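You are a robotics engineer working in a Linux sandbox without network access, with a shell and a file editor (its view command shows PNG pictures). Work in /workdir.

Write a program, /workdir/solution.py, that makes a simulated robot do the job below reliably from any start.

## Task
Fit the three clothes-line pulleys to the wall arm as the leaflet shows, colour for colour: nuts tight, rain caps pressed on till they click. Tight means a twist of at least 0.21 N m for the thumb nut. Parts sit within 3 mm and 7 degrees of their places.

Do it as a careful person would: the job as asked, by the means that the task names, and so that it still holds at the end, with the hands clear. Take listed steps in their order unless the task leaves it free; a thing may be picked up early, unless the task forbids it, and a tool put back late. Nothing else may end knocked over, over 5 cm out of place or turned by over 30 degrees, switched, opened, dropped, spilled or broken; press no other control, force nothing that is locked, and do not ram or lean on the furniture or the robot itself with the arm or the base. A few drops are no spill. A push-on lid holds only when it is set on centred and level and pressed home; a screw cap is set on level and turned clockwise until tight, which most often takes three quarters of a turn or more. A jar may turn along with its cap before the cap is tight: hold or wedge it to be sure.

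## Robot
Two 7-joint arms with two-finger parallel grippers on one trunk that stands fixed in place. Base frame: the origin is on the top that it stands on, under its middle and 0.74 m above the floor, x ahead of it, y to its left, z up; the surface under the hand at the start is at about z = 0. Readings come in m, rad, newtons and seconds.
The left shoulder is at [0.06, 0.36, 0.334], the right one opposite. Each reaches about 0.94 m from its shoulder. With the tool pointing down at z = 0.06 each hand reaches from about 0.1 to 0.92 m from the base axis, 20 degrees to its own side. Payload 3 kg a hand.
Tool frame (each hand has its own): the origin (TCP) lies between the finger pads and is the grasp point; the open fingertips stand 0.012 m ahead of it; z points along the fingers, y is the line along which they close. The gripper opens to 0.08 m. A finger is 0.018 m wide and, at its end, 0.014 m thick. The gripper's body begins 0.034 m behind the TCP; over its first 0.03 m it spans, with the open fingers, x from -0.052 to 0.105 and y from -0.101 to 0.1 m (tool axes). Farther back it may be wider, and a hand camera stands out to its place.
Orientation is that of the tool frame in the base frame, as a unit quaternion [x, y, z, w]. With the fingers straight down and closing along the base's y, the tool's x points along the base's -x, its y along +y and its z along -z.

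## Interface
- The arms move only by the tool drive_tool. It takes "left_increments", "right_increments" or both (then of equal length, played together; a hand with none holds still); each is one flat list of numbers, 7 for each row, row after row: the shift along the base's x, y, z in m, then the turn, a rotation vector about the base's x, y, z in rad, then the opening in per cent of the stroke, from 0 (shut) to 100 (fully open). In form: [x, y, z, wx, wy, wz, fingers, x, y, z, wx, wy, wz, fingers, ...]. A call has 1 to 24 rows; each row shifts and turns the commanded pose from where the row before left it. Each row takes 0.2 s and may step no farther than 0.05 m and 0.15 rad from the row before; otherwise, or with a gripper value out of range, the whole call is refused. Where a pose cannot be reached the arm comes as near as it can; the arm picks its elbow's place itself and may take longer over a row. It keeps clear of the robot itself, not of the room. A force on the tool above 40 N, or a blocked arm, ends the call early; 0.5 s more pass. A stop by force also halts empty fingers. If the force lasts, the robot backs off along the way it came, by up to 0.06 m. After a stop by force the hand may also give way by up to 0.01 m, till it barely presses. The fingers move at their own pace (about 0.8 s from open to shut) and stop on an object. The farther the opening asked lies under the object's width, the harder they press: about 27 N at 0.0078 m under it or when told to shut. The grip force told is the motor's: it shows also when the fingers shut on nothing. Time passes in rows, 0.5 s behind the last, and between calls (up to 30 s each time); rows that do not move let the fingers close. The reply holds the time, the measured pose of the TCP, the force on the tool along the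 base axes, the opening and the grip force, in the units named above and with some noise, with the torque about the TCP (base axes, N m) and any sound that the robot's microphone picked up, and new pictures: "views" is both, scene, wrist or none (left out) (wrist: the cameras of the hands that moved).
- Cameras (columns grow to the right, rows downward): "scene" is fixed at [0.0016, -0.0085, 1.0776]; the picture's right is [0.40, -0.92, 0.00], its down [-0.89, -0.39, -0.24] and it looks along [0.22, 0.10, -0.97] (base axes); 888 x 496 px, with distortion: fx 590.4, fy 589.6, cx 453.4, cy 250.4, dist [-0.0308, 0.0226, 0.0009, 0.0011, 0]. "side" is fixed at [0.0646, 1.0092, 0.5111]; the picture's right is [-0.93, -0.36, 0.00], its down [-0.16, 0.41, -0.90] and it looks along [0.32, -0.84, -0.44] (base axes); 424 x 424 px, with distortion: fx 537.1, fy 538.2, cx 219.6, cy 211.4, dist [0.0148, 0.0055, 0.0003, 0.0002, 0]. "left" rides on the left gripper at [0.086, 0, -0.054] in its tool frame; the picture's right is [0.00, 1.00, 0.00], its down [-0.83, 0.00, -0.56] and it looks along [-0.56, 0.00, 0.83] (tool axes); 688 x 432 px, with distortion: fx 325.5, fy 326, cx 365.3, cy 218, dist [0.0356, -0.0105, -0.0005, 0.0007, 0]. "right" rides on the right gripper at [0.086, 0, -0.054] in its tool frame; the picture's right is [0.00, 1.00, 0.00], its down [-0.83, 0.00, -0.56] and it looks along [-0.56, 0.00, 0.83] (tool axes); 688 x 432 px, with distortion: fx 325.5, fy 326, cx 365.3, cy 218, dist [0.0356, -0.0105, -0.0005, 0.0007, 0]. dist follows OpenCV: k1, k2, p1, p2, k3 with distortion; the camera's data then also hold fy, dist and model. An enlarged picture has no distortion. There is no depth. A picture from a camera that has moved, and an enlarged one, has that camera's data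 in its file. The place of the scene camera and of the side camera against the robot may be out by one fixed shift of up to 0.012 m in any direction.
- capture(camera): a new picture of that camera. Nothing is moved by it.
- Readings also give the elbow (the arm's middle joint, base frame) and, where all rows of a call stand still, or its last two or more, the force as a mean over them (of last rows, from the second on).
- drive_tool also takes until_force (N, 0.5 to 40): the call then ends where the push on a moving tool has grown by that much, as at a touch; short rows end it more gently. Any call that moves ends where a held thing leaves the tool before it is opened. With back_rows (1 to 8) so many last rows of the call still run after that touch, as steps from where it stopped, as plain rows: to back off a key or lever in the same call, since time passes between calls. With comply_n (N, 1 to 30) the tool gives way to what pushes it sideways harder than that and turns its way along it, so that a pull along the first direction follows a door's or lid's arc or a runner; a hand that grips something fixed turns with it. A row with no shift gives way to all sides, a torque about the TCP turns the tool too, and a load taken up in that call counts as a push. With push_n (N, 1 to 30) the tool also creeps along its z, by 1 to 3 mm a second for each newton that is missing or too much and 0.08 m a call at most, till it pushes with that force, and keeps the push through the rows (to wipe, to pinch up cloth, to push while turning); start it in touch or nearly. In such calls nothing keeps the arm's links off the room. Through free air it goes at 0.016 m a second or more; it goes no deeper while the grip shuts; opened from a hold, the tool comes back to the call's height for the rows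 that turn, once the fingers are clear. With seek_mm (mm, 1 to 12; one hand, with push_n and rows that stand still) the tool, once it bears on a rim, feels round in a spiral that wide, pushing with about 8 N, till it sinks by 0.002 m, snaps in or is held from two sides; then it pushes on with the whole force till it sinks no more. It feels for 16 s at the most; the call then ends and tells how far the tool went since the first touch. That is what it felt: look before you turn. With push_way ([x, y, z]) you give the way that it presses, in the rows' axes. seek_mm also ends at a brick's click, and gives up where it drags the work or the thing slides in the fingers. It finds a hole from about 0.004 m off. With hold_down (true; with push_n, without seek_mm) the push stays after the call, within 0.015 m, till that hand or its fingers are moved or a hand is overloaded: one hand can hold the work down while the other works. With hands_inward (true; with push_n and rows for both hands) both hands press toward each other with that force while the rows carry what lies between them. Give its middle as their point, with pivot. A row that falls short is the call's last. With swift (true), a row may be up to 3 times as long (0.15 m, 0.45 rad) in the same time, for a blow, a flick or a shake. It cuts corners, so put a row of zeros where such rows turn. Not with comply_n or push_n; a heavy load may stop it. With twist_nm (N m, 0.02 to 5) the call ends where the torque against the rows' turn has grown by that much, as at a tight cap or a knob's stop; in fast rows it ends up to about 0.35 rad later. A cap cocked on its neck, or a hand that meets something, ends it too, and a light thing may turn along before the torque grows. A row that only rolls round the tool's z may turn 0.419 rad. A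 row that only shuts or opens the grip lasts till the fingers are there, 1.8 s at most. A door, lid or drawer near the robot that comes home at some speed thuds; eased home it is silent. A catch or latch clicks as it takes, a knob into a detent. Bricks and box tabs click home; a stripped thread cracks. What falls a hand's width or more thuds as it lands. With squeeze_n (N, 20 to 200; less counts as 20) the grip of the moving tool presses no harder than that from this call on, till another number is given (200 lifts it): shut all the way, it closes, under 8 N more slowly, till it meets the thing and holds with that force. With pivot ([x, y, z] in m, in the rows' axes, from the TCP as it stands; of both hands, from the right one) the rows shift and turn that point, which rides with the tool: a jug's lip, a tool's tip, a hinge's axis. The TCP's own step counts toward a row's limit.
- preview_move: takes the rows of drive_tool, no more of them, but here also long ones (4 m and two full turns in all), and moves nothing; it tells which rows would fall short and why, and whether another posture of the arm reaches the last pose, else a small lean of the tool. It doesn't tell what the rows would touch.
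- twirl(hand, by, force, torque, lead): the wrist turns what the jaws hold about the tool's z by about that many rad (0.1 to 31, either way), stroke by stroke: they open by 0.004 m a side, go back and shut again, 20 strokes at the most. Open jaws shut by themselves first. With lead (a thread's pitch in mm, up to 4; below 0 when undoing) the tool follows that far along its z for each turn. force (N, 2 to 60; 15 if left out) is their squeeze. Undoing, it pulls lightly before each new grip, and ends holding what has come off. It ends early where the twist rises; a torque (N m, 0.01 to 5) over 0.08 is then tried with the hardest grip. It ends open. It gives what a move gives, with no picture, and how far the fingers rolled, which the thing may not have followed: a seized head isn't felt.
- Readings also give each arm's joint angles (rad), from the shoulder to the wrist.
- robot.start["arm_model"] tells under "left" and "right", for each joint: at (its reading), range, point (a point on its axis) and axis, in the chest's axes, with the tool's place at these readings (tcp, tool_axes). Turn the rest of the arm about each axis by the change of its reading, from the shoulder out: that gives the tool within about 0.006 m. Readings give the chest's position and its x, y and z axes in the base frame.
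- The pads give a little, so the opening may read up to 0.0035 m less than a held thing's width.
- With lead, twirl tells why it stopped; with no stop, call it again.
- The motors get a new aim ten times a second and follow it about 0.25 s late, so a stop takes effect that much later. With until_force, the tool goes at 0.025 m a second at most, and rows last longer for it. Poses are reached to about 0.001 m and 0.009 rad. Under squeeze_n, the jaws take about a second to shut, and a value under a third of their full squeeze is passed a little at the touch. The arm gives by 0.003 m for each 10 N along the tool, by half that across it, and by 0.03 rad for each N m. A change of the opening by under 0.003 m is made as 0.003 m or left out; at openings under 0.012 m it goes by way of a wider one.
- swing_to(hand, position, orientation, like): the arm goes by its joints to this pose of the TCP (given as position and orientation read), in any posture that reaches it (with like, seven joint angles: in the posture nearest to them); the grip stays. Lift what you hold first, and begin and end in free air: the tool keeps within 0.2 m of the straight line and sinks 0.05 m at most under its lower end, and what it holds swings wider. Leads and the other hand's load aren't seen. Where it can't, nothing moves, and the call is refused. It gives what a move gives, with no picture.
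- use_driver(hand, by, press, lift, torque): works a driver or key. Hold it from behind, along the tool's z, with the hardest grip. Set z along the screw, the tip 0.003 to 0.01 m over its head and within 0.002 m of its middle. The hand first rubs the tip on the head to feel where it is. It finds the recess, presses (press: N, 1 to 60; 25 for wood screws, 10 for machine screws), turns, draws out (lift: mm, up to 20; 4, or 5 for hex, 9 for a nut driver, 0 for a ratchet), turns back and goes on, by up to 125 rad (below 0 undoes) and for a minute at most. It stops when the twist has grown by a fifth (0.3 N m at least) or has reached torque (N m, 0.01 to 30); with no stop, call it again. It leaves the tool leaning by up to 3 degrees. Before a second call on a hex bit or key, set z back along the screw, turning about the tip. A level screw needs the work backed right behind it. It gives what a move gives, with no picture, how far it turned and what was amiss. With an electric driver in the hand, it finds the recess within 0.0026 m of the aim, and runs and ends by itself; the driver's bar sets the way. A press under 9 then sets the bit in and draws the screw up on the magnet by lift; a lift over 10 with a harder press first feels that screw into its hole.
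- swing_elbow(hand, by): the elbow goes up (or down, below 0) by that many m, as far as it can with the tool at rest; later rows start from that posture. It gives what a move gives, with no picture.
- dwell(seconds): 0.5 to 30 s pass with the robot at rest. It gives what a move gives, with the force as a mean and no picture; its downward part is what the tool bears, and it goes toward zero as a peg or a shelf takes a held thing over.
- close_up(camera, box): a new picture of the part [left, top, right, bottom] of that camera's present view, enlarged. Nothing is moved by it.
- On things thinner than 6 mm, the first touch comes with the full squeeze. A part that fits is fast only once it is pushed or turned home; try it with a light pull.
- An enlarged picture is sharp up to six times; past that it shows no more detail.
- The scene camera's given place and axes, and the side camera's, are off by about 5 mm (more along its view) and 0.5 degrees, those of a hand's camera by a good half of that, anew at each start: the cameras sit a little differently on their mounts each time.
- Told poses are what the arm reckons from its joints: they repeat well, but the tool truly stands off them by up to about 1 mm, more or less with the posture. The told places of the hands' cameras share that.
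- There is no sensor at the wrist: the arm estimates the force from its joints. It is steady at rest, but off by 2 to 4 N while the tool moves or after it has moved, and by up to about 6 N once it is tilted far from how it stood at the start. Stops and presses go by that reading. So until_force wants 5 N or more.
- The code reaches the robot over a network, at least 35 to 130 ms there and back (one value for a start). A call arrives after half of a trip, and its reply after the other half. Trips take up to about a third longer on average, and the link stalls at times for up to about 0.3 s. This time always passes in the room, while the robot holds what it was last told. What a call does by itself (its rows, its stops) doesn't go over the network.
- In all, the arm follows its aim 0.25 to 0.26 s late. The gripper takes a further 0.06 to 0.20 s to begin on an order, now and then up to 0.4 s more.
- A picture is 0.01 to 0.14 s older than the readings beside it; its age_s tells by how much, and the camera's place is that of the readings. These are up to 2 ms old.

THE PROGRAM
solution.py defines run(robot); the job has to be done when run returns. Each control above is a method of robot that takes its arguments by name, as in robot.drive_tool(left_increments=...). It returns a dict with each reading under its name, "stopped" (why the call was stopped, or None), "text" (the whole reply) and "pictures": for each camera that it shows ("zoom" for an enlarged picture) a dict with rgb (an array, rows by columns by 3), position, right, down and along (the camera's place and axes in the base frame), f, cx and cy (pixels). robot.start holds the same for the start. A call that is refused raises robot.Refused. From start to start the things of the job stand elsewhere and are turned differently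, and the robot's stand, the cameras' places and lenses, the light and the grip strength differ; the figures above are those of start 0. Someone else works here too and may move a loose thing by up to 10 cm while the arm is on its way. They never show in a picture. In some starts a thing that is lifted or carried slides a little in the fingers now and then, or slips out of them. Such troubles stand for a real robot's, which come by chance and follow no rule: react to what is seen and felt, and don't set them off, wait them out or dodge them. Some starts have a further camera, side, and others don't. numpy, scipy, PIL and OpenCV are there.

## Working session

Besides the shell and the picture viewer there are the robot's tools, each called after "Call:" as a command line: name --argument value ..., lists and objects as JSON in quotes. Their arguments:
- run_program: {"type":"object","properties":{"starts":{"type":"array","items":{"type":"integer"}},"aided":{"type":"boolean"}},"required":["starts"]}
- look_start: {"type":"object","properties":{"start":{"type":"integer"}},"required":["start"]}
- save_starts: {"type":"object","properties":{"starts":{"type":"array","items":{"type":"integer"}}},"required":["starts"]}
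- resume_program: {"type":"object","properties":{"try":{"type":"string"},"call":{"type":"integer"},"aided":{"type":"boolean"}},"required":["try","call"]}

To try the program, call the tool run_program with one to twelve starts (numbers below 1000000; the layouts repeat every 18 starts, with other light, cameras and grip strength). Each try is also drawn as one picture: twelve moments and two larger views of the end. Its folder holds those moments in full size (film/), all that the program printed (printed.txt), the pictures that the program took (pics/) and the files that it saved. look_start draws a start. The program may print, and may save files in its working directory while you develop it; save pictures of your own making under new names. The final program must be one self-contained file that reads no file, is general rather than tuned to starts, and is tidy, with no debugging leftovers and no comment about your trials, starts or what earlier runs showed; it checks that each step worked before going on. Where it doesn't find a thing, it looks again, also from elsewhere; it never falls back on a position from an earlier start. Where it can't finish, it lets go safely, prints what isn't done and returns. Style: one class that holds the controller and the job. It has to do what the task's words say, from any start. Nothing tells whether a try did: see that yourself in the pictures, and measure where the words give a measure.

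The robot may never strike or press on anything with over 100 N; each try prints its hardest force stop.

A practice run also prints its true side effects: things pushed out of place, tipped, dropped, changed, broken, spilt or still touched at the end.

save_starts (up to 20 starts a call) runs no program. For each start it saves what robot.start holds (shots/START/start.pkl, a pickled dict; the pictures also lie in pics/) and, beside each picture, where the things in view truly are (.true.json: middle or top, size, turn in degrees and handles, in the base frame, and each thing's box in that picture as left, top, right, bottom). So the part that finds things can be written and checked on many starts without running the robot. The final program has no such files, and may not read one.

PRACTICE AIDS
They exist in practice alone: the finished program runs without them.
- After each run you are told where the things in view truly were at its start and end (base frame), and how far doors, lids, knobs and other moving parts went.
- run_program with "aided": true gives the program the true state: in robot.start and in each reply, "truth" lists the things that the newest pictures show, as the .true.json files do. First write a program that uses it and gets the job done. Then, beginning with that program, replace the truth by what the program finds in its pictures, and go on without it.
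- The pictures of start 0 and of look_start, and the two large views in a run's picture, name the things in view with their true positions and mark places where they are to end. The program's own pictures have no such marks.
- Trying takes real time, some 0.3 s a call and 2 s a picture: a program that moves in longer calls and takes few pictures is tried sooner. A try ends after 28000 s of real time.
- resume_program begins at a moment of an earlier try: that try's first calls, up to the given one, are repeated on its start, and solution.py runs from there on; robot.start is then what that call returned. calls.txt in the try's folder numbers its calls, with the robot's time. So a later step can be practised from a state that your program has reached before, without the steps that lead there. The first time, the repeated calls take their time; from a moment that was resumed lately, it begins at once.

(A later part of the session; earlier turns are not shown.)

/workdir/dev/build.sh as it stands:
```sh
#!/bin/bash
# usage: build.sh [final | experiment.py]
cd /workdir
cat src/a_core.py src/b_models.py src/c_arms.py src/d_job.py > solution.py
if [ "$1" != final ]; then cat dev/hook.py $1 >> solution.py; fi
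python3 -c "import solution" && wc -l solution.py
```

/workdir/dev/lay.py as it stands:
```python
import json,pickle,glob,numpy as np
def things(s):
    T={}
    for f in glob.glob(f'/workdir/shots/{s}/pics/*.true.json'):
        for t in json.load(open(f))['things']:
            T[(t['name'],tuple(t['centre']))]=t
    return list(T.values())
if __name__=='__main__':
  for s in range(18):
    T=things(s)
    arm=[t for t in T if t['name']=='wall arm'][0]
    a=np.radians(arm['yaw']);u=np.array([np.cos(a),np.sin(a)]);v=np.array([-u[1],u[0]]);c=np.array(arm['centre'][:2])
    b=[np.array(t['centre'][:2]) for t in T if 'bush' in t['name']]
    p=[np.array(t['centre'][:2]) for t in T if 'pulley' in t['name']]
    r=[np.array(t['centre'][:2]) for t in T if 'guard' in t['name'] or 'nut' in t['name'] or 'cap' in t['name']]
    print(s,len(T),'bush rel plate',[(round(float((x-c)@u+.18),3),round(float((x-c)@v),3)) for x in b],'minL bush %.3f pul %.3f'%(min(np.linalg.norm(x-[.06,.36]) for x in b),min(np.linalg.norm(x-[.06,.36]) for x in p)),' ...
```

```bash
cd /workdir && cat src/b_models.py src/c_arms.py
```

```text
# ---------------------------------------------------------------- the things of the job (mm)

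STUDS = np.array([-100, 0, 100])
BEAM_TOP, STUD_TOP, TRAY_FLOOR = 14 * MM, 68.3 * MM, 4 * MM
WALL_ARM = make_shape(
    rings=[(x, 3, 68.3) for x in STUDS],
    lines=[edge for x in STUDS for s in (-33.5, 33.5) for edge in rectangle(x + s - 2.25, x + s + 2.25, -7.65, 7.65, 14, 2)]
    + [((-195, y, 14), (155, y, 14), 7) for y in (-20, 20)] + [((155, -20, 14), (155, 20, 14), 4)]
    + rectangle(-205, -200, -60, 60, 60, 6),
    walls=[(x, 4, 14, 67.3) for x in STUDS],
    boxes=[((-200, -20, 0), (155, 20, 14)), ((-205, -60, 0), (-200, 60, 60)),
           *[((-200, -2, 14), (-200 + 11 * k, 2, 64 - 10 * k)) for k in (1, 2, 3, 4)]])
TRAY = make_shape(
    lines=[((-128, y, 14), (128, y, 14), 8) for y in (-93.5, -90, 90, 93.5)]
    + [((x, -77, 14), (x, 77, 14), 6) for x in (-144.5, -141, 141, 144.5)],
    boxes=[((x - 3, -93.5, 0), (x + 3, 93.5, 14)) for x in (-141.5, 141.5)]
    + [((-144.5, y - 3, 0), (144.5, y + 3, 14)) for y in (-90.5, 90.5)])
BUSH = make_shape(rings=[(0, 13, 0), (0, 13, 4), (0, 6.8, 24), (0, 4.25, 24)], walls=[(0, 13, 0, 4), (0, 7.5, 4, 23.2), (0, 6.8, 23, 24)])
PULLEY = make_shape(rings=[(0, 29, 0), (0, 29, 18), (0, 9, 18)], walls=[(0, 29, z, z + 4.5) for z in (0, 4.5, 9, 13.5)])
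GUARD = make_shape(
    rings=[(0, 4.65, 32)],
    lines=rectangle(-34.75, 34.75, -11.95, 11.95, 32, 2) + [((-32, y, 29), (32, y, 29), 4) for y in (-12, 12)]
    + [((x, y, 5.5), (x, y, 29), 3) for x in (-35, -32, 32, 35) for y in (-12, 12)]
    + [((x, -7, 0), (x, 7, 0), 3) for x in (-35, -32, 32, 35)],
    boxes=[((-35, -12, 29), (35, 12, 32))] + [((x - 1.5, -w, z), (x + 1.5, w, 32)) for x in (-33.5, 33.5) for w, z in ((12, 5.5), (7, 0))])
NUT_CORNERS = 15 * spin(2, np.radians(np.arange(15, 400, 30)))[:, :2, 0]
NUT = make_shape(rings=[(0, 5, 14)], lines=[((*a, z), (*b, z), 2) for a, b in zip(NUT_CORNERS, NUT_CORNERS[1:]) for z in (4, 14)],
                 walls=[(0, 14.55, 4, 9), (0, 14.55, 9, 14), (0, 9, 0, 4)])
CAP = make_shape(rings=[(0, 8, 0), (0, 8, 14)], walls=[(0, 8, 0, 14), (0, 5.5, 14, 15.8), (0, 3, 15, 17)])


class Kind(Bag):
    __eq__, __hash__ = object.__eq__, object.__hash__


def make_kind(name, shape, width, grip, seat, lowered, period, mouth=0):
    """A kind of part: its width between the fingers, how far above its foot it is gripped, where its
    foot is when it is home and how low the fingers take it, the turn (degrees) that leaves it
    looking the same, and how far above its foot its hole begins."""
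    return Kind(name=name, shape=shape, skin=skin(shape), width=width * MM, grip=grip * MM, seat=seat * MM,
               lowered=lowered * MM, period=np.radians(period), mouth=mouth * MM)


BUSH = make_kind("axle bush", BUSH, width=15, grip=19.5, seat=14, lowered=14, period=15)
PULLEY = make_kind("pulley", PULLEY, width=58, grip=10, seat=18, lowered=26, period=15)
GUARD = make_kind("line guard", GUARD, width=70, grip=27, seat=9, lowered=9, period=180, mouth=29)
NUT = make_kind("thumb nut", NUT, width=29, grip=10.5, seat=41, lowered=48, period=30)
CAP = make_kind("rain cap", CAP, width=16, grip=11.5, seat=59.5, lowered=59.5, period=15)
STEPS = [BUSH, PULLEY, GUARD, NUT, CAP]
PITCH = 1.25 * MM
WALL_ARM_SKIN, TRAY_SKIN, TRAY_HALF = skin(WALL_ARM), skin(TRAY), (0.141, 0.09)
SHEET_CORNERS = [(0, -212, 1), (0, 212, 1), (152, 212, 264), (152, -212, 264)]
LEAFLET = make_shape(lines=[(SHEET_CORNERS[i - 1], SHEET_CORNERS[i], 8) for i in range(4)])
COLOURS = ("red", "green", "blue")


def on_sheet(across, up):
    """Points on the leaflet, in its frame, from mm across it and up its slope."""
    return np.stack(np.broadcast_arrays(up * 0.5, across, up * 0.866 + 1), -1) * MM


PLAN_PANEL = on_sheet(np.arange(-208, -96, 0.4), np.arange(25, 110, 0.4)[:, None])
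SHEET_SKIN = on_sheet(np.linspace(-215, 215, 30), np.linspace(0, 308, 22)[:, None]).reshape(-1, 3)


def colour_of(view, kind, pose):
    """A pulley's colour, from its upper face; other parts are all alike."""
    if kind is not PULLEY:
        return None
    face = carry(pose, spin(2, np.arange(24) * np.pi / 12) @ (0.019, 0, 0.018))
    pixels = project(view, face[in_sight(view, face)] if in_sight(view, face).any() else face)
    return COLOURS[np.median(sample(view.rgb, pixels[None])[0], 0).argmax()]


def read_plan(view, leaflet):
    """The pulleys' colours, from the wall plate on, in the leaflet's view from above; None if unclear."""
    panel = cv2.GaussianBlur(sample(view.rgb, project(view, carry(leaflet, PLAN_PANEL))).astype(np.float32), (0, 0), 1) + 1
    panel /= cv2.blur(cv2.morphologyEx(panel, cv2.MORPH_CLOSE, np.ones((61, 15))), (15, 15))
    ink = cv2.morphologyEx(np.uint8(panel.min(2) < 0.75), cv2.MORPH_CLOSE, np.ones((21, 1)))
    ink = cv2.morphologyEx(ink, cv2.MORPH_OPEN, np.ones((11, 11)))
    count, labels, stats, _ = cv2.connectedComponentsWithStats(ink)
    if count < 2:
        return None
    drawing = 1 + stats[1:, cv2.CC_STAT_AREA].argmax()
    left, _, width, height, _ = stats[drawing]
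    places = []
    for channel in range(3):
        lead = (panel[..., channel] - np.delete(panel, channel, 2).max(2)) * (labels == drawing)
        columns = np.nonzero(lead > max(0.04, 0.6 * lead.max()))[1]
        if len(columns) < 20:
            return None
        places.append((np.median(columns) - left) / width)
    spacing = np.diff(np.sort(places))
    if width < 3 * height or spacing.min() < 0.18 or spacing.max() > 0.38:
        return None
    towards_tip = np.sign(np.mean(places) - 0.5)  # the pulleys sit nearer to the tip than to the plate
    return [COLOURS[i] for i in np.argsort(towards_tip * np.array(places))]


# ---------------------------------------------------------------- the arms

SIDE = {"left": 1, "right": -1}
SHOULDER = {hand: np.array([0.06, 0.36 * side, 0.334]) for hand, side in SIDE.items()}
JOINT_LOW = np.array([-1.728, 0.105, -1.5, -0.576, -3.648])  # joints 2, 4, 5, 6 and 7
JOINT_HIGH = np.array([1.728, 3.037, 1.5, 3.124, 2.077])
PAD = np.array([0, 0, 3.5 * MM])
CAMERA = frame((0.086, 0, -0.054), np.array([[0, 1, 0], [-0.8262, 0, -0.5633], [-0.5633, 0, 0.8262]]).T)
HAND = make_shape(boxes=[((-20, -103, -62), (20, 103, -34)), ((-31, -106, -125), (31, 103, -62)),
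                         ((-54, -18, -85), (-20, 18, -45)), ((20, -7, -100), (82, 7, -65)),
                         ((78, -22, -85), (102, 22, -48)), ((102, -22, -80), (111, 22, -58)),
                         ((-48, -90, -265), (48, 90, -108))])
HAND_CORNERS = np.array([corner for box in HAND.boxes for corner in itertools.product(*box.T)])
TRUNK = np.vstack([skin(make_shape(walls=[(0, radius, 0, 400)]), 0.02) + (x, y, 0)
                   for x, y, radius in [(0.06, 0.36, 65), (0.06, -0.36, 65), (0, 0, 70)]])
OPEN = 0.08
CLEAR_HEIGHT = 0.115  # the fingers and what they hold pass over all things of the job


def hand_pose(position, yaw, lean):
    """The fingers point down and close along a level line. At yaw 0 that is the base's y and the
    camera is toward -x; a lean above 0 points the fingers toward the camera's side."""
    return frame(position, spin(2, yaw) @ spin(1, lean) @ np.diag([-1.0, 1, -1]))


def pose_at(point, tool_point, yaw, lean):
    """The hand's pose that has a point of the tool at a point of the room."""
    return hand_pose(point, yaw, lean) @ frame(-np.asarray(tool_point))


def raised(pose, z=CLEAR_HEIGHT):
    return shifted(pose, UP * max(0, z - pose[2, 3]))


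def to_polar(hand, pose):
    """Bearing and distance from the shoulder, height, yaw against the bearing, and lean."""
    x, y, _ = pose[:3, 3] - SHOULDER[hand]
    bearing, yaw = np.arctan2(y, x), np.arctan2(-pose[0, 1], pose[1, 1])
    along = spin(2, -yaw) @ pose[:3, 2]
    middle = -0.8 * SIDE[hand]
    return np.array([bearing, np.hypot(x, y), pose[2, 3], wrap(yaw - bearing - middle) + middle,
                     np.arctan2(-along[0], -along[2])])


def from_polar(hand, polar):
    bearing, radius, z, yaw, lean = polar
    x, y = SHOULDER[hand][:2] + radius * np.array([np.cos(bearing), np.sin(bearing)])
    return hand_pose((x, y, z), yaw + bearing, lean)


def polar_path(hand, start, goal):
    """Poses on a way that swings round the shoulder and never winds the wrist past its limits."""
    a, b = to_polar(hand, start), to_polar(hand, goal)
    d = b - a
    count = int(max(np.linalg.norm([d[0] * max(a[1], b[1]), d[1], d[2]]) / 0.035, np.hypot(d[0] + d[3], d[4]) / 0.12)) + 1
    return [from_polar(hand, a + t * d) for t in np.arange(1, count + 1) / count]


def clearance(pose, gap, cloud):
    """The least distance of the hand and its fingers from the table and from a cloud of points."""
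    lowest = carry(pose, HAND_CORNERS)[:, 2].min()
    apart = np.linalg.norm(cloud - pose[:3, 3], axis=1)
    body, fingers = (carry(invert(pose), cloud[near]) for near in ((apart < 0.34) & (cloud[:, 2] > lowest - 0.03), apart < 0.09))
    return min(lowest - TRAY_FLOOR - 2 * MM, distance(HAND, body).min(initial=0.03) - MM,
               distance(finger_shapes(gap)[1], fingers).min(initial=0.03))


def strain(hand, pose, gap, cloud):
    """How awkward it is to come down to a pose; inf where it can't be done."""
    room = min(joint_room(hand, pose), joint_room(hand, raised(pose)))
    if room < 0.07:
        return np.inf
    free = clearance(pose, gap, cloud)
    if free < 0.5 * MM:
        return np.inf
    return 0.04 / (room - 0.03) + 2.5 * MM / free + 0.06 * to_polar(hand, pose)[3] ** 2


def easiest(hand, poses, gap, cloud):
    return min(((strain(hand, pose, gap, cloud), pose) for pose in poses), key=lambda option: option[0])


def joint_room(hand, pose):
    """How far (rad) the joints stay from their limits at a pose, in the best posture with the elbow up."""
    mirror = np.diag([1.0, -SIDE[hand], 1])
    q7 = np.linspace(JOINT_LOW[4], JOINT_HIGH[4], 160)
    link6 = mirror @ pose[:3, :3] @ mirror @ spin(2, -q7)
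    back = SHOULDER["right"] - mirror @ pose[:3, 3] + link6 @ (-0.088, 0, 0.207)
    upper, fore = np.hypot(0.0825, 0.316), np.hypot(0.0825, 0.384)
    cosine = ((back ** 2).sum(1) - upper ** 2 - fore ** 2) / (2 * upper * fore)
    q4 = np.arccos(np.clip(cosine, -1, 1)) + np.arctan2(0.0825, 0.316) + np.arctan2(0.0825, 0.384)
    a = spin(1, -q4) @ (-0.0825, 0, -0.316) + (0.0825, 0, -0.384)
    b = np.einsum("nji,nj->ni", link6, back)
    q5 = np.arcsin(np.clip(-b[:, 1] / a[:, 0], -1, 1))
    q6 = wrap(np.arctan2(a[:, 0] * np.cos(q5), a[:, 2]) - np.arctan2(b[:, 0], b[:, 2]) - 1.3) + 1.3
    link3 = link6 @ spin(1, -q6) @ spin(2, -q5) @ spin(1, -q4)
    joints = np.c_[np.arccos(np.clip(link3[:, 2, 2], -1, 1)), q4, q5, q6, q7]
    room = np.minimum(np.minimum(joints - JOINT_LOW, JOINT_HIGH - joints).min(1), 4 * (0.97 - cosine))
    elbow_up = (np.abs(link3[:, 2, 1]) < 0.45) & ((link3[:, :, 1] * np.cross(back, UP)).sum(1) > 0)
    return np.where(elbow_up, room, -1).max()
```

```bash
cd /workdir && sed -n 1,330p src/d_job.py
```

```text
# ---------------------------------------------------------------- the job

ROOM_FREEDOM = [0.01, 0.01, 4 * MM, 0.004, 0.004, 0.1]
LEVEL_FREEDOM = [4 * MM, 4 * MM, 2 * MM, 1e-4, 1e-4, 0.1]
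LEANS = np.radians([0, 10, 20, 30, 35, 40, 45, 50, -15, -30])
OUTLOOKS = {"left": [(0.32, 0.33), (0.32, 0.12), (0.32, 0.52)], "right": [(0.32, -0.17), (0.32, -0.33), (0.32, 0.0)]}


class Mishap(Exception):
    """Something went wrong that another attempt may put right."""


class Stuck(Exception):
    """The job can't be finished."""


def turns(period):
    return [flat(0, 0, 0, yaw) for yaw in np.arange(0, 2 * np.pi - 0.01, period)]


class PulleyFitter:
    def __init__(self, robot):
        self.robot = robot
        self.readings, self.tool = {}, {}
        self.note(robot.start)
        self.lens = {hand: make_view(robot.start["pictures"][hand]) for hand in SIDE}
        self.mount = {hand: np.eye(4) for hand in SIDE}
        self.opening = {hand: OPEN for hand in SIDE}
        self.working = None
        self.arm = self.leaflet = self.colours = None
        self.trays, self.loose = [], []
        self.stacks = [[], [], []]  # for each stud, the (kind, height of its foot) of the parts on it

    # ------------------------------------------------------------ moving

    def note(self, reply):
        self.readings.update(reply)
        for hand in SIDE:
            if hand + "_position" in reply:
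                self.tool[hand] = frame(reply[hand + "_position"], Rotation.from_quat(reply[hand + "_orientation"]).as_matrix())

    def gap(self, hand):
        return self.readings[hand + "_finger_gap"]

    def rows(self, hand, poses):
        return [[*(b[:3, 3] - a[:3, 3]), *rotvec(b[:3, :3] @ a[:3, :3].T), 100 * self.opening[hand] / OPEN]
                for a, b in zip([self.tool[hand], *poses], poses)]

    def drive(self, hand, poses, rest=1, **options):
        """Takes the tool through the poses. Gives the reason if it was stopped."""
        rows = self.rows(hand, poses) + self.rows(hand, [self.tool[hand]]) * rest
        self.heard = ""
        for first in range(0, len(rows), 24):
            reply = self.robot.drive_tool(**{hand + "_increments": np.ravel(rows[first:first + 24]).tolist()}, **options)
            self.note(reply)
            self.heard += " ".join(line for line in reply["text"].splitlines() if line.startswith("heard"))
            if reply["stopped"]:
                return reply["stopped"]
        return None

    def move(self, hand, poses):
        stopped = self.drive(hand, poses)
        if stopped:
            raise Mishap(stopped)

    def move_to(self, hand, goal):
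        self.move(hand, straight(self.tool[hand], goal, 0.025))

    def feel_down(self, hand, goal, force, step=2 * MM):
        """Goes straight to the goal, but stops at a touch. Tells whether it did."""
        return self.drive(hand, straight(self.tool[hand], goal, step), until_force=force) is not None

    def set_fingers(self, hand, opening, **options):
        self.opening[hand] = min(opening, OPEN)
        self.drive(hand, [], rest=2, **options)

    def route(self, hand, goal):
        """The lowest way to the goal that is clear of things and within the joints' range."""
        start, cloud, options = self.tool[hand], self.cloud(), []
        for z in CLEAR_HEIGHT + np.array([0, 0.04, 0.08, 0.13, 0.2]):
            a, b = raised(start, z), raised(goal, z)
            across = polar_path(hand, a, b)
            margin = min(min(clearance(pose, OPEN, cloud), 0.2 * joint_room(hand, pose)) for pose in across)
            up, down = (straight(p, q, 0.025) if abs(p[2, 3] - q[2, 3]) > MM else [] for p, q in ((start, a), (b, goal)))
            options.append((margin, up + across + down))
            if margin > 0.012:
                break
        return max(options, key=lambda option: option[0])[1]

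    def travel(self, hand, goal):
        if self.working != hand:
            self.park(self.working)
            self.working = hand
        self.move(hand, self.route(hand, goal))

    def park(self, hand):
        if hand:
            self.move(hand, self.route(hand, from_polar(hand, (0.5 * SIDE[hand], 0.39, 0.33, 0, 0.25))))

    def reaches(self, hand, pose):
        """Asks the robot whether it can come down to a pose."""
        poses = self.route(hand, raised(pose)) + [pose]
        rows = self.rows(hand, poses[::-(len(poses) // 24 + 1)][::-1])
        return "fall short" not in self.robot.preview_move(**{hand + "_increments": np.ravel(rows).tolist()})["text"]

    # ------------------------------------------------------------ what stands on the table

    def assembly(self):
        return join([(WALL_ARM, 0, 0)] + [(kind.shape, x * MM, z) for x, stack in zip(STUDS, self.stacks) for kind, z in stack])

    def on_stud(self, stud, z, arm=None):
        return (self.arm if arm is None else arm) @ flat(STUDS[stud] * MM, 0, z)

    def cloud(self):
        """Points on everything that the hands must keep off."""
        points = [TRUNK] + [carry(part.pose, part.kind.skin) for part in self.loose] + [carry(tray, TRAY_SKIN) for tray in self.trays]
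        if self.leaflet is not None:
            points.append(carry(self.leaflet, SHEET_SKIN))
        if self.arm is not None:
            points.append(carry(self.arm, WALL_ARM_SKIN))
            points += [carry(self.on_stud(stud, z), kind.skin) for stud, stack in enumerate(self.stacks) for kind, z in stack]
        return np.vstack(points)

    def floor_at(self, point):
        inside = (np.all(np.abs(carry(invert(tray), point)[:2]) < TRAY_HALF) for tray in self.trays)
        return TRAY_FLOOR if any(inside) else 0.0

    # ------------------------------------------------------------ looking

    def look(self, hand, points=None):
        """A picture from the hand's camera; with points, an enlarged one that holds them."""
        if points is None:
            picture = self.robot.capture(camera=hand)["pictures"][hand]
        else:
            whole = self.lens[hand]
            whole.pose = self.tool[hand] @ CAMERA @ self.mount[hand]
            pixels, size = project(whole, points), np.array(whole.rgb.shape[1::-1])
            half = size / 2 * np.clip(((np.ptp(pixels, axis=0) + 20) / size).max(), 0.17, 0.99)
            middle = np.clip((pixels.min(0) + pixels.max(0)) / 2, half, size - half)
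            box = [int(edge) for edge in (*(middle - half), *(middle + half))]
            picture = self.robot.close_up(camera=hand, box=box)["pictures"]["zoom"]
        view = make_view(picture, self.mount[hand])
        self.tool[hand] = view.pose @ invert(CAMERA @ self.mount[hand])
        view.screens = [(finger_shapes(self.gap(hand))[1], self.tool[hand])]
        return view

    def go_overhead(self, hand, x, y):
        """Holds the camera high over a place, looking down."""
        poses = [pose_at((x, y, 0.395), CAMERA[:3, 3], 0, lean) for lean in np.radians([34, 42, 50])]
        self.travel(hand, next((pose for pose in poses if joint_room(hand, pose) > 0.1), poses[-1]))

    def spot_arm(self, view):
        poses = [flat(*view.pose[:2, 3]) @ turn for turn in turns(np.radians(2.5))]
        pose, share = locate(self.assembly(), poses, [view], (0.2, 0.27, 0), 4 * MM, ROOM_FREEDOM, keep=6)
        if share > 0.55:
            self.arm = levelled(pose)
        return share > 0.55

    def spot_tray(self, view):
        poses = [flat(*view.pose[:2, 3]) @ turn for turn in turns(np.radians(3))[:60]]
        pose, share = locate(TRAY, poses, [view], (0.15, 0.24, 0), 4 * MM, ROOM_FREEDOM, keep=6)
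        if share < 0.45:
            return None
        self.trays = [tray for tray in self.trays if np.linalg.norm(tray[:2, 3] - pose[:2, 3]) > 0.18] + [levelled(pose)]
        return self.trays[-1]

    def find_arm(self, hand):
        places = [] if self.arm is None else [self.arm[:2, 3]]
        for x, y in places + OUTLOOKS[hand]:
            self.go_overhead(hand, x, y)
            if self.spot_arm(self.look(hand)):
                return
        raise Stuck("the wall arm is not to be seen")

    def read_leaflet(self, hand):
        for aside in (0, 0.06, -0.06, 0.15, -0.15):
            y = (self.arm if self.leaflet is None else self.leaflet)[1, 3] + aside
            self.travel(hand, hand_pose((0.45, y, 0.32), 0, np.radians(-5)))
            poses = [flat(0.52, y, 0, yaw) for yaw in np.radians(np.arange(-24, 25, 1.5))]
            pose, share = locate(LEAFLET, poses, [self.look(hand)], (0.14, 0.25, 0), 4 * MM, ROOM_FREEDOM, keep=6)
            if share > 0.6:
                self.leaflet = levelled(pose)
                self.colours = read_plan(self.look(hand, carry(pose, PLAN_PANEL[::20, ::20].reshape(-1, 3))), pose)
                if self.colours:
                    return
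        raise Stuck("the leaflet can't be read")

    def calibrate(self, hand):
        """Finds how the camera really sits on the hand, from the fingers and the level wall arm."""
        edges, body = finger_shapes(OPEN)
        for stud in (1, 2, 0):
            above = self.on_stud(stud, 0.12)
            poses = [hand_pose(above[:3, 3], yaw_of(above) + turn, lean) for turn in (np.pi / 2, -np.pi / 2) for lean in (0.17, 0.45)]
            self.travel(hand, easiest(hand, poses, OPEN, self.cloud())[1])
            fingers = [carry(self.tool[hand], edges.points[edges.points[:, 1] * side > 0]) for side in SIDE.values()]
            beam = carry(self.on_stud(stud, 0), [(x, 0, z) for x in (-0.075, 0.075) for z in (BEAM_TOP, STUD_TOP)])
            views = [self.look(hand, points) for points in (None, *fingers, beam)]
            tool, screens = self.tool[hand], views[0].screens
            for view in views:
                view.screens = []

            def remount(correction):
                for view in views:
                    view.pose = correction @ view.pose

            seen, finger_share = locate(edges, [tool], views, [0.012] * 3, 0.8 * MM, [4 * MM] * 3 + [0.008] * 3)
            remount(tool @ invert(seen))
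            arms = [self.arm @ flat(0, 0, 0, yaw) for yaw in (0, -0.015, 0.015)]
            arm, arm_share = locate(self.assembly(), arms, views, (0.012, 0.012, 3 * MM), 1.5 * MM, [3 * MM] * 3 + [0.01] * 3, screens)
            if min(finger_share, arm_share) < 0.45:
                self.find_arm(hand)
                continue
            level = turned(np.cross(arm[:3, 2], UP))
            remount(frame(tool[:3, 3] - level @ tool[:3, 3], level))
            seen, _ = fit(edges, tool, views, [MM] * 3 + [1e-5, 1e-5, 0.005], (0.6 * MM, 0.4 * MM, 0.3 * MM))
            remount(tool @ invert(seen))
            self.mount[hand] = invert(tool @ CAMERA) @ views[0].pose
            for view in views:
                view.screens = screens
            return self.measure_arm(views[::3])
        raise Stuck("the %s camera can't make out the wall arm" % hand)

    def measure_arm(self, views, others=()):
        """Where the wall arm is seen in close views."""
        arms = [self.arm @ flat(0, 0, -MM, yaw) for yaw in (0, -0.02, 0.02, -0.045, 0.045)]
        arm, share = locate(self.assembly(), arms, views, (8 * MM, 8 * MM, 0), 1.2 * MM, LEVEL_FREEDOM, others)
        if share < 0.35:
            raise Mishap("the wall arm is not where it was")
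        self.arm = levelled(arm)
        return arm

    def spot_parts(self, view, middle, half):
        """Replaces what is known of the loose parts in an area by what the view shows."""
        def inside(pose, margin):
            return np.all(np.abs(pose[:2, 3] - middle) < np.array(half) - margin)

        self.loose = [part for part in self.loose if not (inside(part.pose, 0.035) and in_sight(view, part.pose[None, :3, 3])[0])]
        for kind in (PULLEY, GUARD, NUT, BUSH, CAP):
            yaws = np.radians(np.arange(0, 180, 5) if kind is GUARD else [0, 10, 20] if kind is NUT else [0])
            poses = [flat(*middle, 2 * MM, yaw) for yaw in yaws]
            for pose, share in candidates(kind.shape, poses, [view], (*half, 0), 1.5 * MM, LEVEL_FREEDOM, keep=10):
                if share > 0.48 and inside(pose, 0.015) and abs(pose[2, 3] - 2 * MM) < 9 * MM:
                    self.add_part(Bag(kind=kind, pose=levelled(pose, self.floor_at(pose[:3, 3])), colour=colour_of(view, kind, pose)))

    def add_part(self, new):
        """Notes a loose part, unless its place is taken."""
        taken = [(part.kind.shape, part.pose) for part in self.loose] + [(self.assembly(), self.arm)]
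        points = carry(new.pose, new.kind.skin)
        if all(distance(shape, carry(invert(pose), points)).min() > -MM for shape, pose in taken):
            self.loose.append(new)

    def scan(self, hand, x, y):
        """Looks for the loose parts round a place."""
        self.go_overhead(hand, x, y)
        for middle in np.array([(x - 0.075, y), (x + 0.075, y)]):
            half = (0.115, 0.17)
            corners = [(*(middle + np.multiply(half, signs)), 0.0) for signs in itertools.product((-0.9, 0.9), repeat=2)]
            self.spot_parts(self.look(hand, corners), middle, half)

    def survey(self):
        for hand in SIDE:
            self.move_to(hand, raised(self.tool[hand], 0.34))
        self.park("right")
        self.find_arm("left")
        self.read_leaflet("left")
        for hand in SIDE:
            self.calibrate(hand)
            for x, y in OUTLOOKS[hand]:
                self.go_overhead(hand, x, y)
                tray = self.spot_tray(self.look(hand))
                if tray is not None:
                    self.scan(hand, *tray[:2, 3])
                    break

    # ------------------------------------------------------------ taking a part

    def hands_for(self, pose):
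        return sorted(SIDE, key=lambda hand: np.linalg.norm(pose[:2, 3] - SHOULDER[hand][:2]))

    def plan_put(self, hand, kind, stud, held, cloud):
        poses = [self.on_stud(stud, kind.lowered) @ turn @ invert(held) for turn in turns(kind.period)]
        return easiest(hand, poses, min(OPEN, kind.width + 0.008), cloud)

    def plans(self, part, stud):
        """Ways to take a part to a stud, as (cost, hand, the part's pose in the hand, the grasp)."""
        kind, cloud, plans = part.kind, self.cloud(), []
        for rank, hand in enumerate(self.hands_for(part.pose)):
            for lean in LEANS:
                cost = 3 * rank + 1.2 * abs(lean)
                if sum(plan[0] < cost + 0.3 for plan in plans) >= 3:
                    continue
                grip = max(kind.grip, 8.5 * MM * np.cos(lean) + 9 * MM * abs(np.sin(lean)) + 1.5 * MM)
                held = invert(pose_at(grip * UP, PAD, np.pi / 2, lean))
                poses = [part.pose @ turn @ invert(held) for turn in turns(kind.period)]
                pick_cost, grasp = easiest(hand, poses, min(OPEN, kind.width + 0.012), cloud)
                if pick_cost < np.inf:
                    cost += pick_cost + self.plan_put(hand, kind, stud, held, cloud)[0]
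                    plans += [(cost, hand, held, grasp)] if cost < np.inf else []
        return plans

    def choose(self, kind, studs):
        """The easiest way to bring one more part of this kind to one of the studs."""
        options = []
        for part in self.loose:
            fitting = [stud for stud in studs if part.colour in (None, self.colours[stud])]
            if part.kind is kind and fitting:
                options += [(*plan, part, fitting[0]) for plan in self.plans(part, fitting[0])]
        for _, hand, held, grasp, part, stud in sorted(options, key=lambda option: option[0]):
            if self.working != hand:
                self.park(self.working)
                self.working = hand
            if self.reaches(hand, grasp):
                return Bag(hand=hand, held=held, grasp=grasp, part=part, stud=stud)
        return None

    def pick(self, plan):
        hand, part, kind = plan.hand, plan.part, plan.part.kind
        self.opening[hand] = OPEN
        self.travel(hand, raised(plan.grasp))
        expected = plan.grasp @ plan.held
        view = self.look(hand, np.vstack([carry(expected, kind.skin) + shift for shift in lattice((0.012, 0.012, 0), 0.012)]))
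        poses = [expected @ flat(0, 0, -MM, yaw) for yaw in ((0, -0.1, 0.1, -0.2, 0.2) if kind in (GUARD, NUT) else (0,))]
        pose, share = locate(kind.shape, poses, [view], (0.012, 0.012, 0), MM, LEVEL_FREEDOM)
        self.loose = [other for other in self.loose if other is not part]
        if share < 0.4 or colour_of(view, kind, pose) != part.colour:
            raise Mishap("the %s is not where it was" % kind.name)
        grasp = levelled(pose, expected[2, 3]) @ invert(plan.held)
        self.opening[hand] = min(OPEN, kind.width + 0.012)
```

```bash
cd /workdir && sed -n 331,800p src/d_job.py; cat dev/hook.py; cat dev/plan_test.py
```

```text
        self.move_to(hand, raised(grasp, grasp[2, 3] + 0.045))
        if self.feel_down(hand, grasp, 8, step=4 * MM):
            if self.tool[hand][2, 3] > grasp[2, 3] + 3 * MM:
                raise Mishap("the fingers met something on their way to the %s" % kind.name)
            self.move_to(hand, shifted(self.tool[hand], MM * UP))
        self.set_fingers(hand, 0, squeeze_n=30)
        self.check_hold(hand, kind)

    def check_hold(self, hand, kind):
        if not -3.5 * MM < self.gap(hand) - kind.width < 2 * MM:
            raise Mishap("the %s is not between the fingers" % kind.name)

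    # ------------------------------------------------------------ putting it on

    def measure_held(self, view, hand, kind, held):
        """The part's pose in the hand: it may have slid or swung between the pads."""
        swings = [frame(PAD) @ frame(axes=spin(1, angle)) @ frame(-PAD) for angle in np.radians(np.arange(-36, 37, 4))]
        rolls = [flat(0, 0, 0, yaw) for yaw in ((0, -0.17, 0.17) if kind is NUT else (0,))]
        freedom = [MM, 3 * MM, 3 * MM, 0.05, 0.01, 0.1 if kind is NUT else 0.02]
        found = []
        for half, tried in ((2 * MM, swings[9:10]), (0.01, swings)):
            poses = [self.tool[hand] @ swing @ held @ roll for swing in tried for roll in rolls]
            found.append(locate(kind.shape, poses, [view], [half] * 3, MM, freedom))
        pose, share = found[found[1][1] > found[0][1] + 0.08]
        if share < 0.3:
            raise Mishap("the %s can't be made out in the fingers" % kind.name)
        return invert(self.tool[hand]) @ pose

    def line_up(self, hand, kind, stud, held):
        """Holds the part just over the stud, by sight. Gives its pose in the hand and the
        hand's pose that would have its foot on the table."""
        hover = STUD_TOP + 0.018
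        goal = shifted(self.plan_put(hand, kind, stud, held, self.cloud())[1], (hover - kind.lowered) * UP)
        self.travel(hand, goal)
        for _ in range(5):
            self.check_hold(hand, kind)
            ends = [(x, y, BEAM_TOP) for x in (-0.04, 0.04) for y in (-0.02, 0.02)]
            close = self.look(hand, np.vstack([carry(self.tool[hand] @ held, kind.skin), carry(self.on_stud(stud, 0), ends)]))
            held = self.measure_held(close, hand, kind, held)
            part = self.tool[hand] @ held
            arm = self.measure_arm([self.look(hand), close], [(kind.shape, part)])
            place = self.on_stud(stud, 0, arm)
            yaw = yaw_of(part) + (wrap(yaw_of(place) - yaw_of(part), np.pi) if kind is GUARD else 0)
            axes = spin(2, yaw - yaw_of(part)) @ turned(np.cross(part[:3, 2], UP)) @ part[:3, :3]
            base = frame(place[:3, 3], axes) @ invert(held)
            goal = shifted(base, hover * UP)
            error = invert(self.tool[hand]) @ goal
            if np.linalg.norm(error[:3, 3]) < 3 * MM and np.linalg.norm(rotvec(error[:3, :3])) < 0.04:
                break
            self.move_to(hand, goal)
        return held, base

    def put(self, plan):
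        hand, kind, held = plan.hand, plan.part.kind, plan.held
        for _ in range(4):
            held, base = self.line_up(hand, kind, plan.stud, held)
            self.move_to(hand, shifted(base, (STUD_TOP + 4 * MM) * UP))
            self.feel_down(hand, shifted(base, (kind.lowered - 1.5 * MM) * UP), 9)
            self.check_hold(hand, kind)
            foot = self.tool[hand][2, 3] - base[2, 3]
            if foot < (kind.seat + 2.5 * MM if kind is GUARD else STUD_TOP - 2.5 * MM):
                break
        else:
            raise Mishap("the %s won't go onto its stud" % kind.name)
        clicked = "snap" in self.heard
        if kind is CAP and not clicked:
            self.feel_down(hand, shifted(base, (kind.seat - 0.008) * UP), 28, step=MM)
            clicked = "snap" in self.heard
        self.let_go(hand)
        return clicked

    def let_go(self, hand):
        """Takes the load off the hand, opens it a little and draws it up."""
        push = self.readings[hand + "_contact_force"][2]
        if push > 5:
            self.drive(hand, [shifted(self.tool[hand], push * 0.3 * MM * UP)])
        self.set_fingers(hand, self.gap(hand) + 0.01)
        self.drive(hand, straight(self.tool[hand], raised(self.tool[hand]), 0.02))

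    def height_on_stud(self, hand, kind, stud):
        """How high the foot of a part is seen on a stud; None if it isn't on it."""
        self.set_fingers(hand, OPEN)
        ends = [(x, y, z) for x in (-0.04, 0.04) for y in (-0.03, 0.03) for z in (BEAM_TOP, STUD_TOP)]
        close = self.look(hand, carry(self.on_stud(stud, 0), ends))
        arm = self.measure_arm([self.look(hand), close], [(kind.shape, self.on_stud(stud, kind.lowered))])
        span = (STUD_TOP - kind.mouth - kind.seat) / 2
        poses = [self.on_stud(stud, kind.seat + span, arm) @ flat(0, 0, 0, yaw) for yaw in ((0, 0.17, 0.35) if kind is NUT else (0,))]
        pose, share = locate(kind.shape, poses, [close], (MM, MM, span + 2 * MM), 0.8 * MM,
                             [MM, MM, 3 * MM, 0.01, 0.01, 0.1], [(self.assembly(), arm)])
        x, y, z = (invert(self.on_stud(stud, 0, arm)) @ pose)[:3, 3]
        return z if share > 0.4 and np.hypot(x, y) < 3 * MM else None

    # ------------------------------------------------------------ making it fast

    def press(self, hand, kind, stud, force):
        """Presses a part down with the fingertips, beside the stud."""
        gap = 0.0 if kind is CAP else 0.009 if kind is BUSH else 0.024
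        top = self.on_stud(stud, kind.seat + kind.skin[:, 2].max())[:3, 3]
        cloud = self.cloud()
        cloud = cloud[np.linalg.norm(cloud[:, :2] - top[:2], axis=1) > 0.03]
        options = []
        for lean in np.radians([0, 10, 20, 30]):
            poses = [pose_at(top, (-9 * MM * np.sign(lean), 0, 0.012), yaw, lean) for yaw in np.radians(np.arange(0, 360, 15))]
            cost, pose = easiest(hand, poses, gap, cloud)
            options.append((cost + 2 * lean, pose))
        home = min(options, key=lambda option: option[0])[1]
        self.opening[hand] = gap
        self.travel(hand, raised(home))
        self.feel_down(hand, shifted(home, -2 * MM * UP), 6, step=4 * MM)
        self.feel_down(hand, shifted(home, -0.014 * UP), force, step=1.5 * MM)
        clicked = "snap" in self.heard
        self.drive(hand, straight(self.tool[hand], raised(self.tool[hand]), 0.02))
        return clicked

    def screw_down(self, hand, stud, foot):
        """Turns a nut clockwise, stroke by stroke, till it is tight."""
        centre = self.on_stud(stud, 0)[:2, 3]
        yaws = np.arange(-2.6, 2.61, 0.1) - 0.8 * SIDE[hand]
        bearing, radius = to_polar(hand, flat(*centre))[:2]

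        def at(yaw, foot):
            return from_polar(hand, (bearing, radius, foot + NUT.grip + PAD[2], yaw, 0))

        yaws = [yaw for yaw in yaws if joint_room(hand, at(yaw, foot)) > 0.2]
        first, last = max(yaws), min(yaws)
        self.opening[hand] = NUT.width + 0.012
        self.travel(hand, raised(at(first, foot)))
        self.feel_down(hand, at(first, foot), 8, step=4 * MM)
        for _ in range(14):
            self.set_fingers(hand, 0, squeeze_n=200)
            self.check_hold(hand, NUT)
            path = [at(yaw, max(NUT.seat, foot - (first - yaw) * PITCH / (2 * np.pi))) for yaw in np.linspace(first, last, 23)[1:]]
            stopped = self.drive(hand, path, rest=2, twist_nm=0.3)
            foot = max(NUT.seat, foot - (first - to_polar(hand, self.tool[hand])[3]) * PITCH / (2 * np.pi))
            self.set_fingers(hand, NUT.width + 0.012)
            if stopped and foot < NUT.seat + 1.5 * MM:
                break
            now = to_polar(hand, self.tool[hand])[3]
            self.move(hand, [at(yaw, foot) for yaw in np.linspace(now, first, int((first - now) / 0.35) + 2)[1:]])
        self.drive(hand, straight(self.tool[hand], raised(self.tool[hand]), 0.02))
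        return bool(stopped)

    def make_fast(self, hand, kind, stud, fast):
        """Gets a part that was let go on a stud all the way home. Tells whether it is on the stud."""
        for attempt in range(5):
            foot = self.height_on_stud(hand, kind, stud)
            if foot is None:
                return False
            if fast and foot < kind.seat + 1.5 * MM:
                self.stacks[stud].append((kind, kind.seat))
                return True
            if kind is NUT:
                fast = self.screw_down(hand, stud, foot)
            else:
                fast = self.press(hand, kind, stud, 30) or fast or attempt > 0
        raise Stuck("the %s won't go home" % kind.name)

    # ------------------------------------------------------------ the steps

    def search_for(self, kind):
        for hand in SIDE:
            for x, y in OUTLOOKS[hand]:
                self.scan(hand, x, y)

    def do_step(self, kind):
        for _ in range(12):
            studs = [stud for stud, stack in enumerate(self.stacks) if len(stack) == STEPS.index(kind)]
            if not studs:
                return
            plan = self.choose(kind, studs)
            if plan is None:
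                raise Stuck("no %s can be found and reached" % kind.name)
            try:
                self.pick(plan)
                clicked = self.put(plan)
            except Mishap as mishap:
                print(mishap)
                self.let_go(plan.hand)
                self.opening[plan.hand] = OPEN
                self.search_for(kind)
                continue
            if not self.make_fast(plan.hand, kind, plan.stud, clicked or kind not in (NUT, CAP)):
                self.search_for(kind)
        raise Stuck("too many attempts with the %ss" % kind.name)

    def run(self):
        try:
            self.survey()
            for kind in STEPS:
                self.do_step(kind)
            print("All three pulleys are fitted.")
        except (Stuck, Mishap, self.robot.Refused) as reason:
            print("Not finished:", reason)
            self.let_go(self.working)
        self.park(self.working)


def run(robot):
    PulleyFitter(robot).run()


# ======== dev hook (not part of the final program) ========
import pickle as _pk, time as _tm, traceback as _tb
np.set_printoptions(precision=2, suppress=True, linewidth=200)
_LOG = []
_SELF = []
def _log(*a):
    if _LOG: print(*a, file=_LOG[0]); _LOG[0].flush()
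def _p6(T): return np.r_[T[:3, 3] * 1000, np.degrees(rotvec(T[:3, :3]))].round(1)
def _fmt(x):
    if isinstance(x, np.ndarray) and x.shape == (4, 4): return str(_p6(x))
    if isinstance(x, Kind): return x.name
    if isinstance(x, Bag) and hasattr(x, 'grasp'): return 'plan(%s %s %s stud %d polar %s)' % (x.hand, x.part.kind.name, x.part.colour, x.stud, (to_polar(x.hand, x.grasp) * [57.3, 1000, 1000, 57.3, 57.3]).round())
    if isinstance(x, Bag): return '.'
    if isinstance(x, (list, tuple)): return '(' + ', '.join(map(_fmt, x[:6])) + ')'
    if isinstance(x, float): return '%.4f' % x
    return str(x)[:90]
class _Proxy:
    def __init__(s, r):
        s.r = r; s.start = r.start; s.Refused = r.Refused; s.n = 0; s.truth = None
        s.f = None if 'replay' in type(r).__dict__ else open('rec.pkl', 'wb'); s.save('start', {}, r.start)
    def save(s, name, kw, rep):
        if s.f:
            d = dict(rep); d['pictures'] = {k: {a: (b if a != 'rgb' else cv2.imencode('.jpg', b, [1, 97, cv2.IMWRITE_JPEG_SAMPLING_FACTOR, cv2.IMWRITE_JPEG_SAMPLING_FACTOR_444])[1] if False else None) for a, b in v.items()} for k, v in rep.get('pictures', {}).items()}
            _pk.dump((s.n, name, kw, d), s.f); s.f.flush()
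    def __getattr__(s, name):
        def call(**kw):
            try: rep = getattr(s.r, name)(**kw)
            except s.Refused as e:
                s.n += 1; _log('   #%d REFUSED' % s.n, name, e); raise
            s.n += 1; s.save(name, kw, rep)
            if rep.get('truth'): s.truth = rep['truth']
            if name == 'drive_tool':
                h = 'left' if 'left_increments' in kw else 'right'; inc = np.reshape(kw[h + '_increments'], (-1, 7))
                _log('   #%d t%.0f %s n%d d%s w%.2f g%.0f' % (s.n, rep['time'], h[0], len(inc), (inc[:, :3].sum(0) * 1000).round(1), inc[:, 5].sum(), inc[-1, 6]), {k: v for k, v in kw.items() if 'incr' not in k} or '',
                     '->', (np.array(rep[h + '_position']) * 1000).round(1), 'F', rep[h + '_contact_force'], 'Tz', rep[h + '_wrist_torque'][2], 'gap %.1f' % (rep[h + '_finger_gap'] * 1000), rep[h + '_gripper_force'],
                     (rep['stopped'] or '')[:110], [l for l in rep['text'].splitlines() if l.startswith('heard')] or '')
            elif name == 'preview_move': _log('   #%d preview' % s.n, rep['text'][:200])
            else: _log('   #%d' % s.n, name, kw.get('box', ''), (rep.get('stopped') or '')[:200])
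            return rep
        return call
def _wrap(name):
    f = getattr(PulleyFitter, name)
    def g(self, *a, **k):
        _log('>', name, _fmt(a)); r = f(self, *a, **k)
        if r is not None: _log('<', name, _fmt(r))
        if name == 'scan': _log('  loose', [(p.kind.name.split()[-1], p.colour or '', *(p.pose[:3, 3] * 1000).round().astype(int).tolist(), int(np.degrees(tilt_of(p.pose)))) for p in self.loose])
        return r
    setattr(PulleyFitter, name, g)
for _n in dir(PulleyFitter):
    if _n in 'find_arm read_leaflet calibrate scan choose pick put line_up measure_held height_on_stud press screw_down make_fast search_for do_step let_go restage tighten twist_now'.split(): _wrap(_n)
_locate0 = locate
def locate(shape, poses, views, half, step, *a, **k):
    r = _locate0(shape, poses, views, half, step, *a, **k)
    import sys
    who = sys._getframe(1).f_code.co_name
    if who != 'candidates':
        _log('     locate', who, _p6(r[0]), 'share %.2f' % r[1])
        if _SELF and hasattr(_SELF[0], 'shown'): _SELF[0].shown(who, shape, r, views, a, k)
    return r
def run(robot):
    _LOG[:] = [open(getattr(robot, 'logname', None) if 'replay' in type(robot).__dict__ else 'log.txt', 'w')]
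    p = _Proxy(robot); _SELF[:] = [robot] if 'replay' in type(robot).__dict__ else []
    f = PulleyFitter(p)
    try: globals().get('experiment', PulleyFitter.run)(f)
    except Exception:
        _log(_tb.format_exc()); print(_tb.format_exc()[-600:])
import sys,time,pickle;sys.path.insert(0,'/workdir')
import solution as S
from solution import *
from lay import things
class R:
    Refused=Exception
    def preview_move(s,**k): return {'text':'ok'}
for s in range(18):
    r=R();r.start=pickle.load(open(f'../shots/{s}/start.pkl','rb'));f=PulleyFitter(r);T=things(s);f.park=lambda h:None;f.reaches=lambda h,p:True
    a=[t for t in T if t['name']=='wall arm'][0];f.arm=flat(*a['centre'][:2],0,np.radians(a['yaw']))@flat(.025,0);f.colours=['green','red','blue']
    f.leaflet=flat(a['centre'][0]+.17,a['centre'][1],0,0)
    for t in T:
        for k in STEPS:
            if k.name in t['name']: f.loose.append(Bag(kind=k,pose=flat(*t['centre'][:2],.004,np.radians(t['yaw'])),colour=t['name'].split()[0] if k is PULLEY else None))
    for k,o in((BUSH,.052),(NUT,0)):
        P=sorted([p.pose[:3,3] for p in f.loose if p.kind is k],key=lambda p:p[0]);d=P[-1]-P[0]
        f.trays.append(flat(*np.mean(P,0)[:2],0,np.arctan2(d[1],d[0]))@flat(0,o if k is BUSH else .007))
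    t=time.time();o=[]
    for k in STEPS:
        for i in range(3):
            studs=[j for j in range(3) if len(f.stacks[j])==STEPS.index(k)];p=f.choose(k,studs)
            if p is None: o.append(k.name[-4:]+' NONE');f.loose=[q for q in f.loose if q.kind is not k];[f.stacks[j].append((k,k.seat)) for j in studs];break
            c,put=f.plan_put(p.hand,k,p.stud,p.held,f.cloud());pol=to_polar(p.hand,p.grasp)
            o.append('%s%d:%d/%d/%d(%.1f,%.1f)'%(p.hand[0],p.stud,round(np.degrees(pol[4])),np.degrees(pol[3]),np.degrees(to_polar(p.hand,put)[3]),strain(p.hand,p.grasp,min(.08,k.width+.012),f.cloud()),c))
            f.loose=[q for q in f.loose if q is not p.part];f.stacks[p.stud].append((k,k.seat))
        o.append('|')
    print(s,' '.join(o),round(time.time()-t))
```

```bash
cd /workdir && dev/build.sh
```

```text
1180 solution.py
```

Call:
run_program --starts '[3,34]' --aided true

```text
start 3: the program ran to its end; ended at 119 s after 67 calls; force stops 0; side effects: line bush2 is still touched; picture: runs/015_start3/film.png
truly, at the start (base frame, m): wall arm middle [0.335, 0.17, 0.034], turned -90.0 degrees; axle bush middle [0.253, 0.428, 0.016], turned -90.0 degrees; green pulley middle [0.437, 0.515, 0.013], turned -90.0 degrees; line guard middle [0.236, -0.119, 0.02], turned 2.0 degrees; axle bush middle [0.345, 0.428, 0.016], turned -90.0 degrees; red pulley middle [0.253, 0.515, 0.013], turned -90.0 degrees; line guard middle [0.336, -0.115, 0.02], turned 2.0 degrees; axle bush middle [0.437, 0.428, 0.016], turned -90.0 degrees; blue pulley middle [0.345, 0.515, 0.013], turned -90.0 degrees; line guard middle [0.435, -0.111, 0.02], turned 2.0 degrees; thumb nut middle [0.246, -0.179, 0.011], turned -88.0 degrees;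 rain cap middle [0.248, -0.233, 0.013], turned -88.0 degrees; thumb nut middle [0.338, -0.175, 0.011], turned -88.0 degrees; rain cap middle [0.34, -0.229, 0.013], turned -88.0 degrees; thumb nut middle [0.43, -0.171, 0.011], turned -88.0 degrees; rain cap middle [0.432, -0.225, 0.013], turned -88.0 degrees
truly, at the end (base frame, m): wall arm middle [0.335, 0.17, 0.034], turned -90.0 degrees; axle bush middle [0.253, 0.428, 0.016], turned -90.0 degrees; green pulley middle [0.437, 0.515, 0.013], turned -90.0 degrees; line guard middle [0.236, -0.119, 0.02], turned 2.0 degrees; axle bush middle [0.345, 0.428, 0.016], turned -90.0 degrees; red pulley middle [0.253, 0.515, 0.013], turned -90.0 degrees; line guard middle [0.336, -0.115, 0.02], turned 2.0 degrees; axle bush middle [0.335, 0.245, 0.098], turned -128.0 degrees; blue pulley middle [0.345, 0.515, 0.013], turned -90.0 degrees; line guard middle [0.435, -0.111, 0.02], turned 2.0 degrees; thumb nut middle [0.246, -0.179, 0.011], turned -88.0 degrees; rain cap middle [0.248, -0.233, 0.013], turned -88.0 degrees; thumb nut middle [0.338, -0.175, 0.011], turned -88.0 degrees; rain cap middle [0.34, -0.229, 0.013], turned -88.0 degrees; thumb nut middle [0.43, -0.171, 0.011], turned -88.0 degrees; rain cap middle [0.432, -0.225, 0.013], turned -88.0 degrees
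the axle bush is not between the fingers
solution.py", line 1158, in g
    _log('>', name, _fmt(a)); r = f(self, *a, **k)
                                  ~^^^^^^^^^^^^^^^
  File "solution.py", line 952, in line_up
    held = self.measure_held(close, hand, kind, held)
  File "solution.py", line 1158, in g
    _log('>', name, _fmt(a)); r = f(self, *a, **k)
                                  ~^^^^^^^^^^^^^^^
  File "solution.py", line 937, in measure_held
    pose, share = found[found[1][1] > found[0][1] + 0.08]
                  ~~~~~^^^^^^^^^^^^^^^^^^^^^^^^^^^^^^^^^^
TypeError: list indices must be integers or slices, not numpy.bool

start 34: the program ran to its end; ended at 61 s after 39 calls; force stops 0; side effects: line bush2 is still touched; picture: runs/015_start34/film.png
truly, at the start (base frame, m): wall arm middle [0.335, 0.17, 0.034], turned -90.0 degrees; axle bush middle [0.253, 0.42, 0.016], turned -88.0 degrees; green pulley middle [0.435, 0.512, 0.013], turned -88.0 degrees; line guard middle [0.233, -0.082, 0.02], turned 3.0 degrees; axle bush middle [0.345, 0.423, 0.016], turned -88.0 degrees; red pulley middle [0.251, 0.507, 0.013], turned -88.0 degrees; line guard middle [0.333, -0.077, 0.02], turned 3.0 degrees; axle bush middle [0.437, 0.425, 0.016], turned -88.0 degrees; blue pulley middle [0.343, 0.51, 0.013], turned -88.0 degrees; line guard middle [0.432, -0.073, 0.02], turned 3.0 degrees; thumb nut middle [0.244, -0.141, 0.011], turned -87.0 degrees; rain cap middle [0.246, -0.195, 0.013], turned -87.0 degrees; thumb nut middle [0.335, -0.137, 0.011], turned -87.0 degrees; rain cap middle [0.338, -0.191, 0.013], turned -87.0 degrees; thumb nut middle [0.427, -0.133, 0.011], turned -87.0 degrees; rain cap middle [0.43, -0.187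, 0.013], turned -87.0 degrees
truly, at the end (base frame, m): wall arm middle [0.335, 0.17, 0.034], turned -90.0 degrees; axle bush middle [0.253, 0.42, 0.016], turned -88.0 degrees; green pulley middle [0.435, 0.512, 0.013], turned -88.0 degrees; line guard middle [0.233, -0.082, 0.02], turned 3.0 degrees; axle bush middle [0.345, 0.423, 0.016], turned -88.0 degrees; red pulley middle [0.251, 0.507, 0.013], turned -88.0 degrees; line guard middle [0.333, -0.077, 0.02], turned 3.0 degrees; axle bush middle [0.335, 0.244, 0.097], turned -134.0 degrees; blue pulley middle [0.343, 0.51, 0.013], turned -88.0 degrees; line guard middle [0.432, -0.073, 0.02], turned 3.0 degrees; thumb nut middle [0.244, -0.141, 0.011], turned -87.0 degrees; rain cap middle [0.246, -0.195, 0.013], turned -87.0 degrees; thumb nut middle [0.335, -0.137, 0.011], turned -87.0 degrees; rain cap middle [0.338, -0.191, 0.013], turned -87.0 degrees; thumb nut middle [0.427, -0.133, 0.011], turned -87.0 degrees; rain cap middle [0.43, -0.187, 0.013], turned -87.0 degrees
solution.py", line 1158, in g
    _log('>', name, _fmt(a)); r = f(self, *a, **k)
                                  ~^^^^^^^^^^^^^^^
  File "solution.py", line 952, in line_up
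    held = self.measure_held(close, hand, kind, held)
  File "solution.py", line 1158, in g
    _log('>', name, _fmt(a)); r = f(self, *a, **k)
                                  ~^^^^^^^^^^^^^^^
  File "solution.py", line 937, in measure_held
    pose, share = found[found[1][1] > found[0][1] + 0.08]
                  ~~~~~^^^^^^^^^^^^^^^^^^^^^^^^^^^^^^^^^^
TypeError: list indices must be integers or slices, not numpy.bool
```

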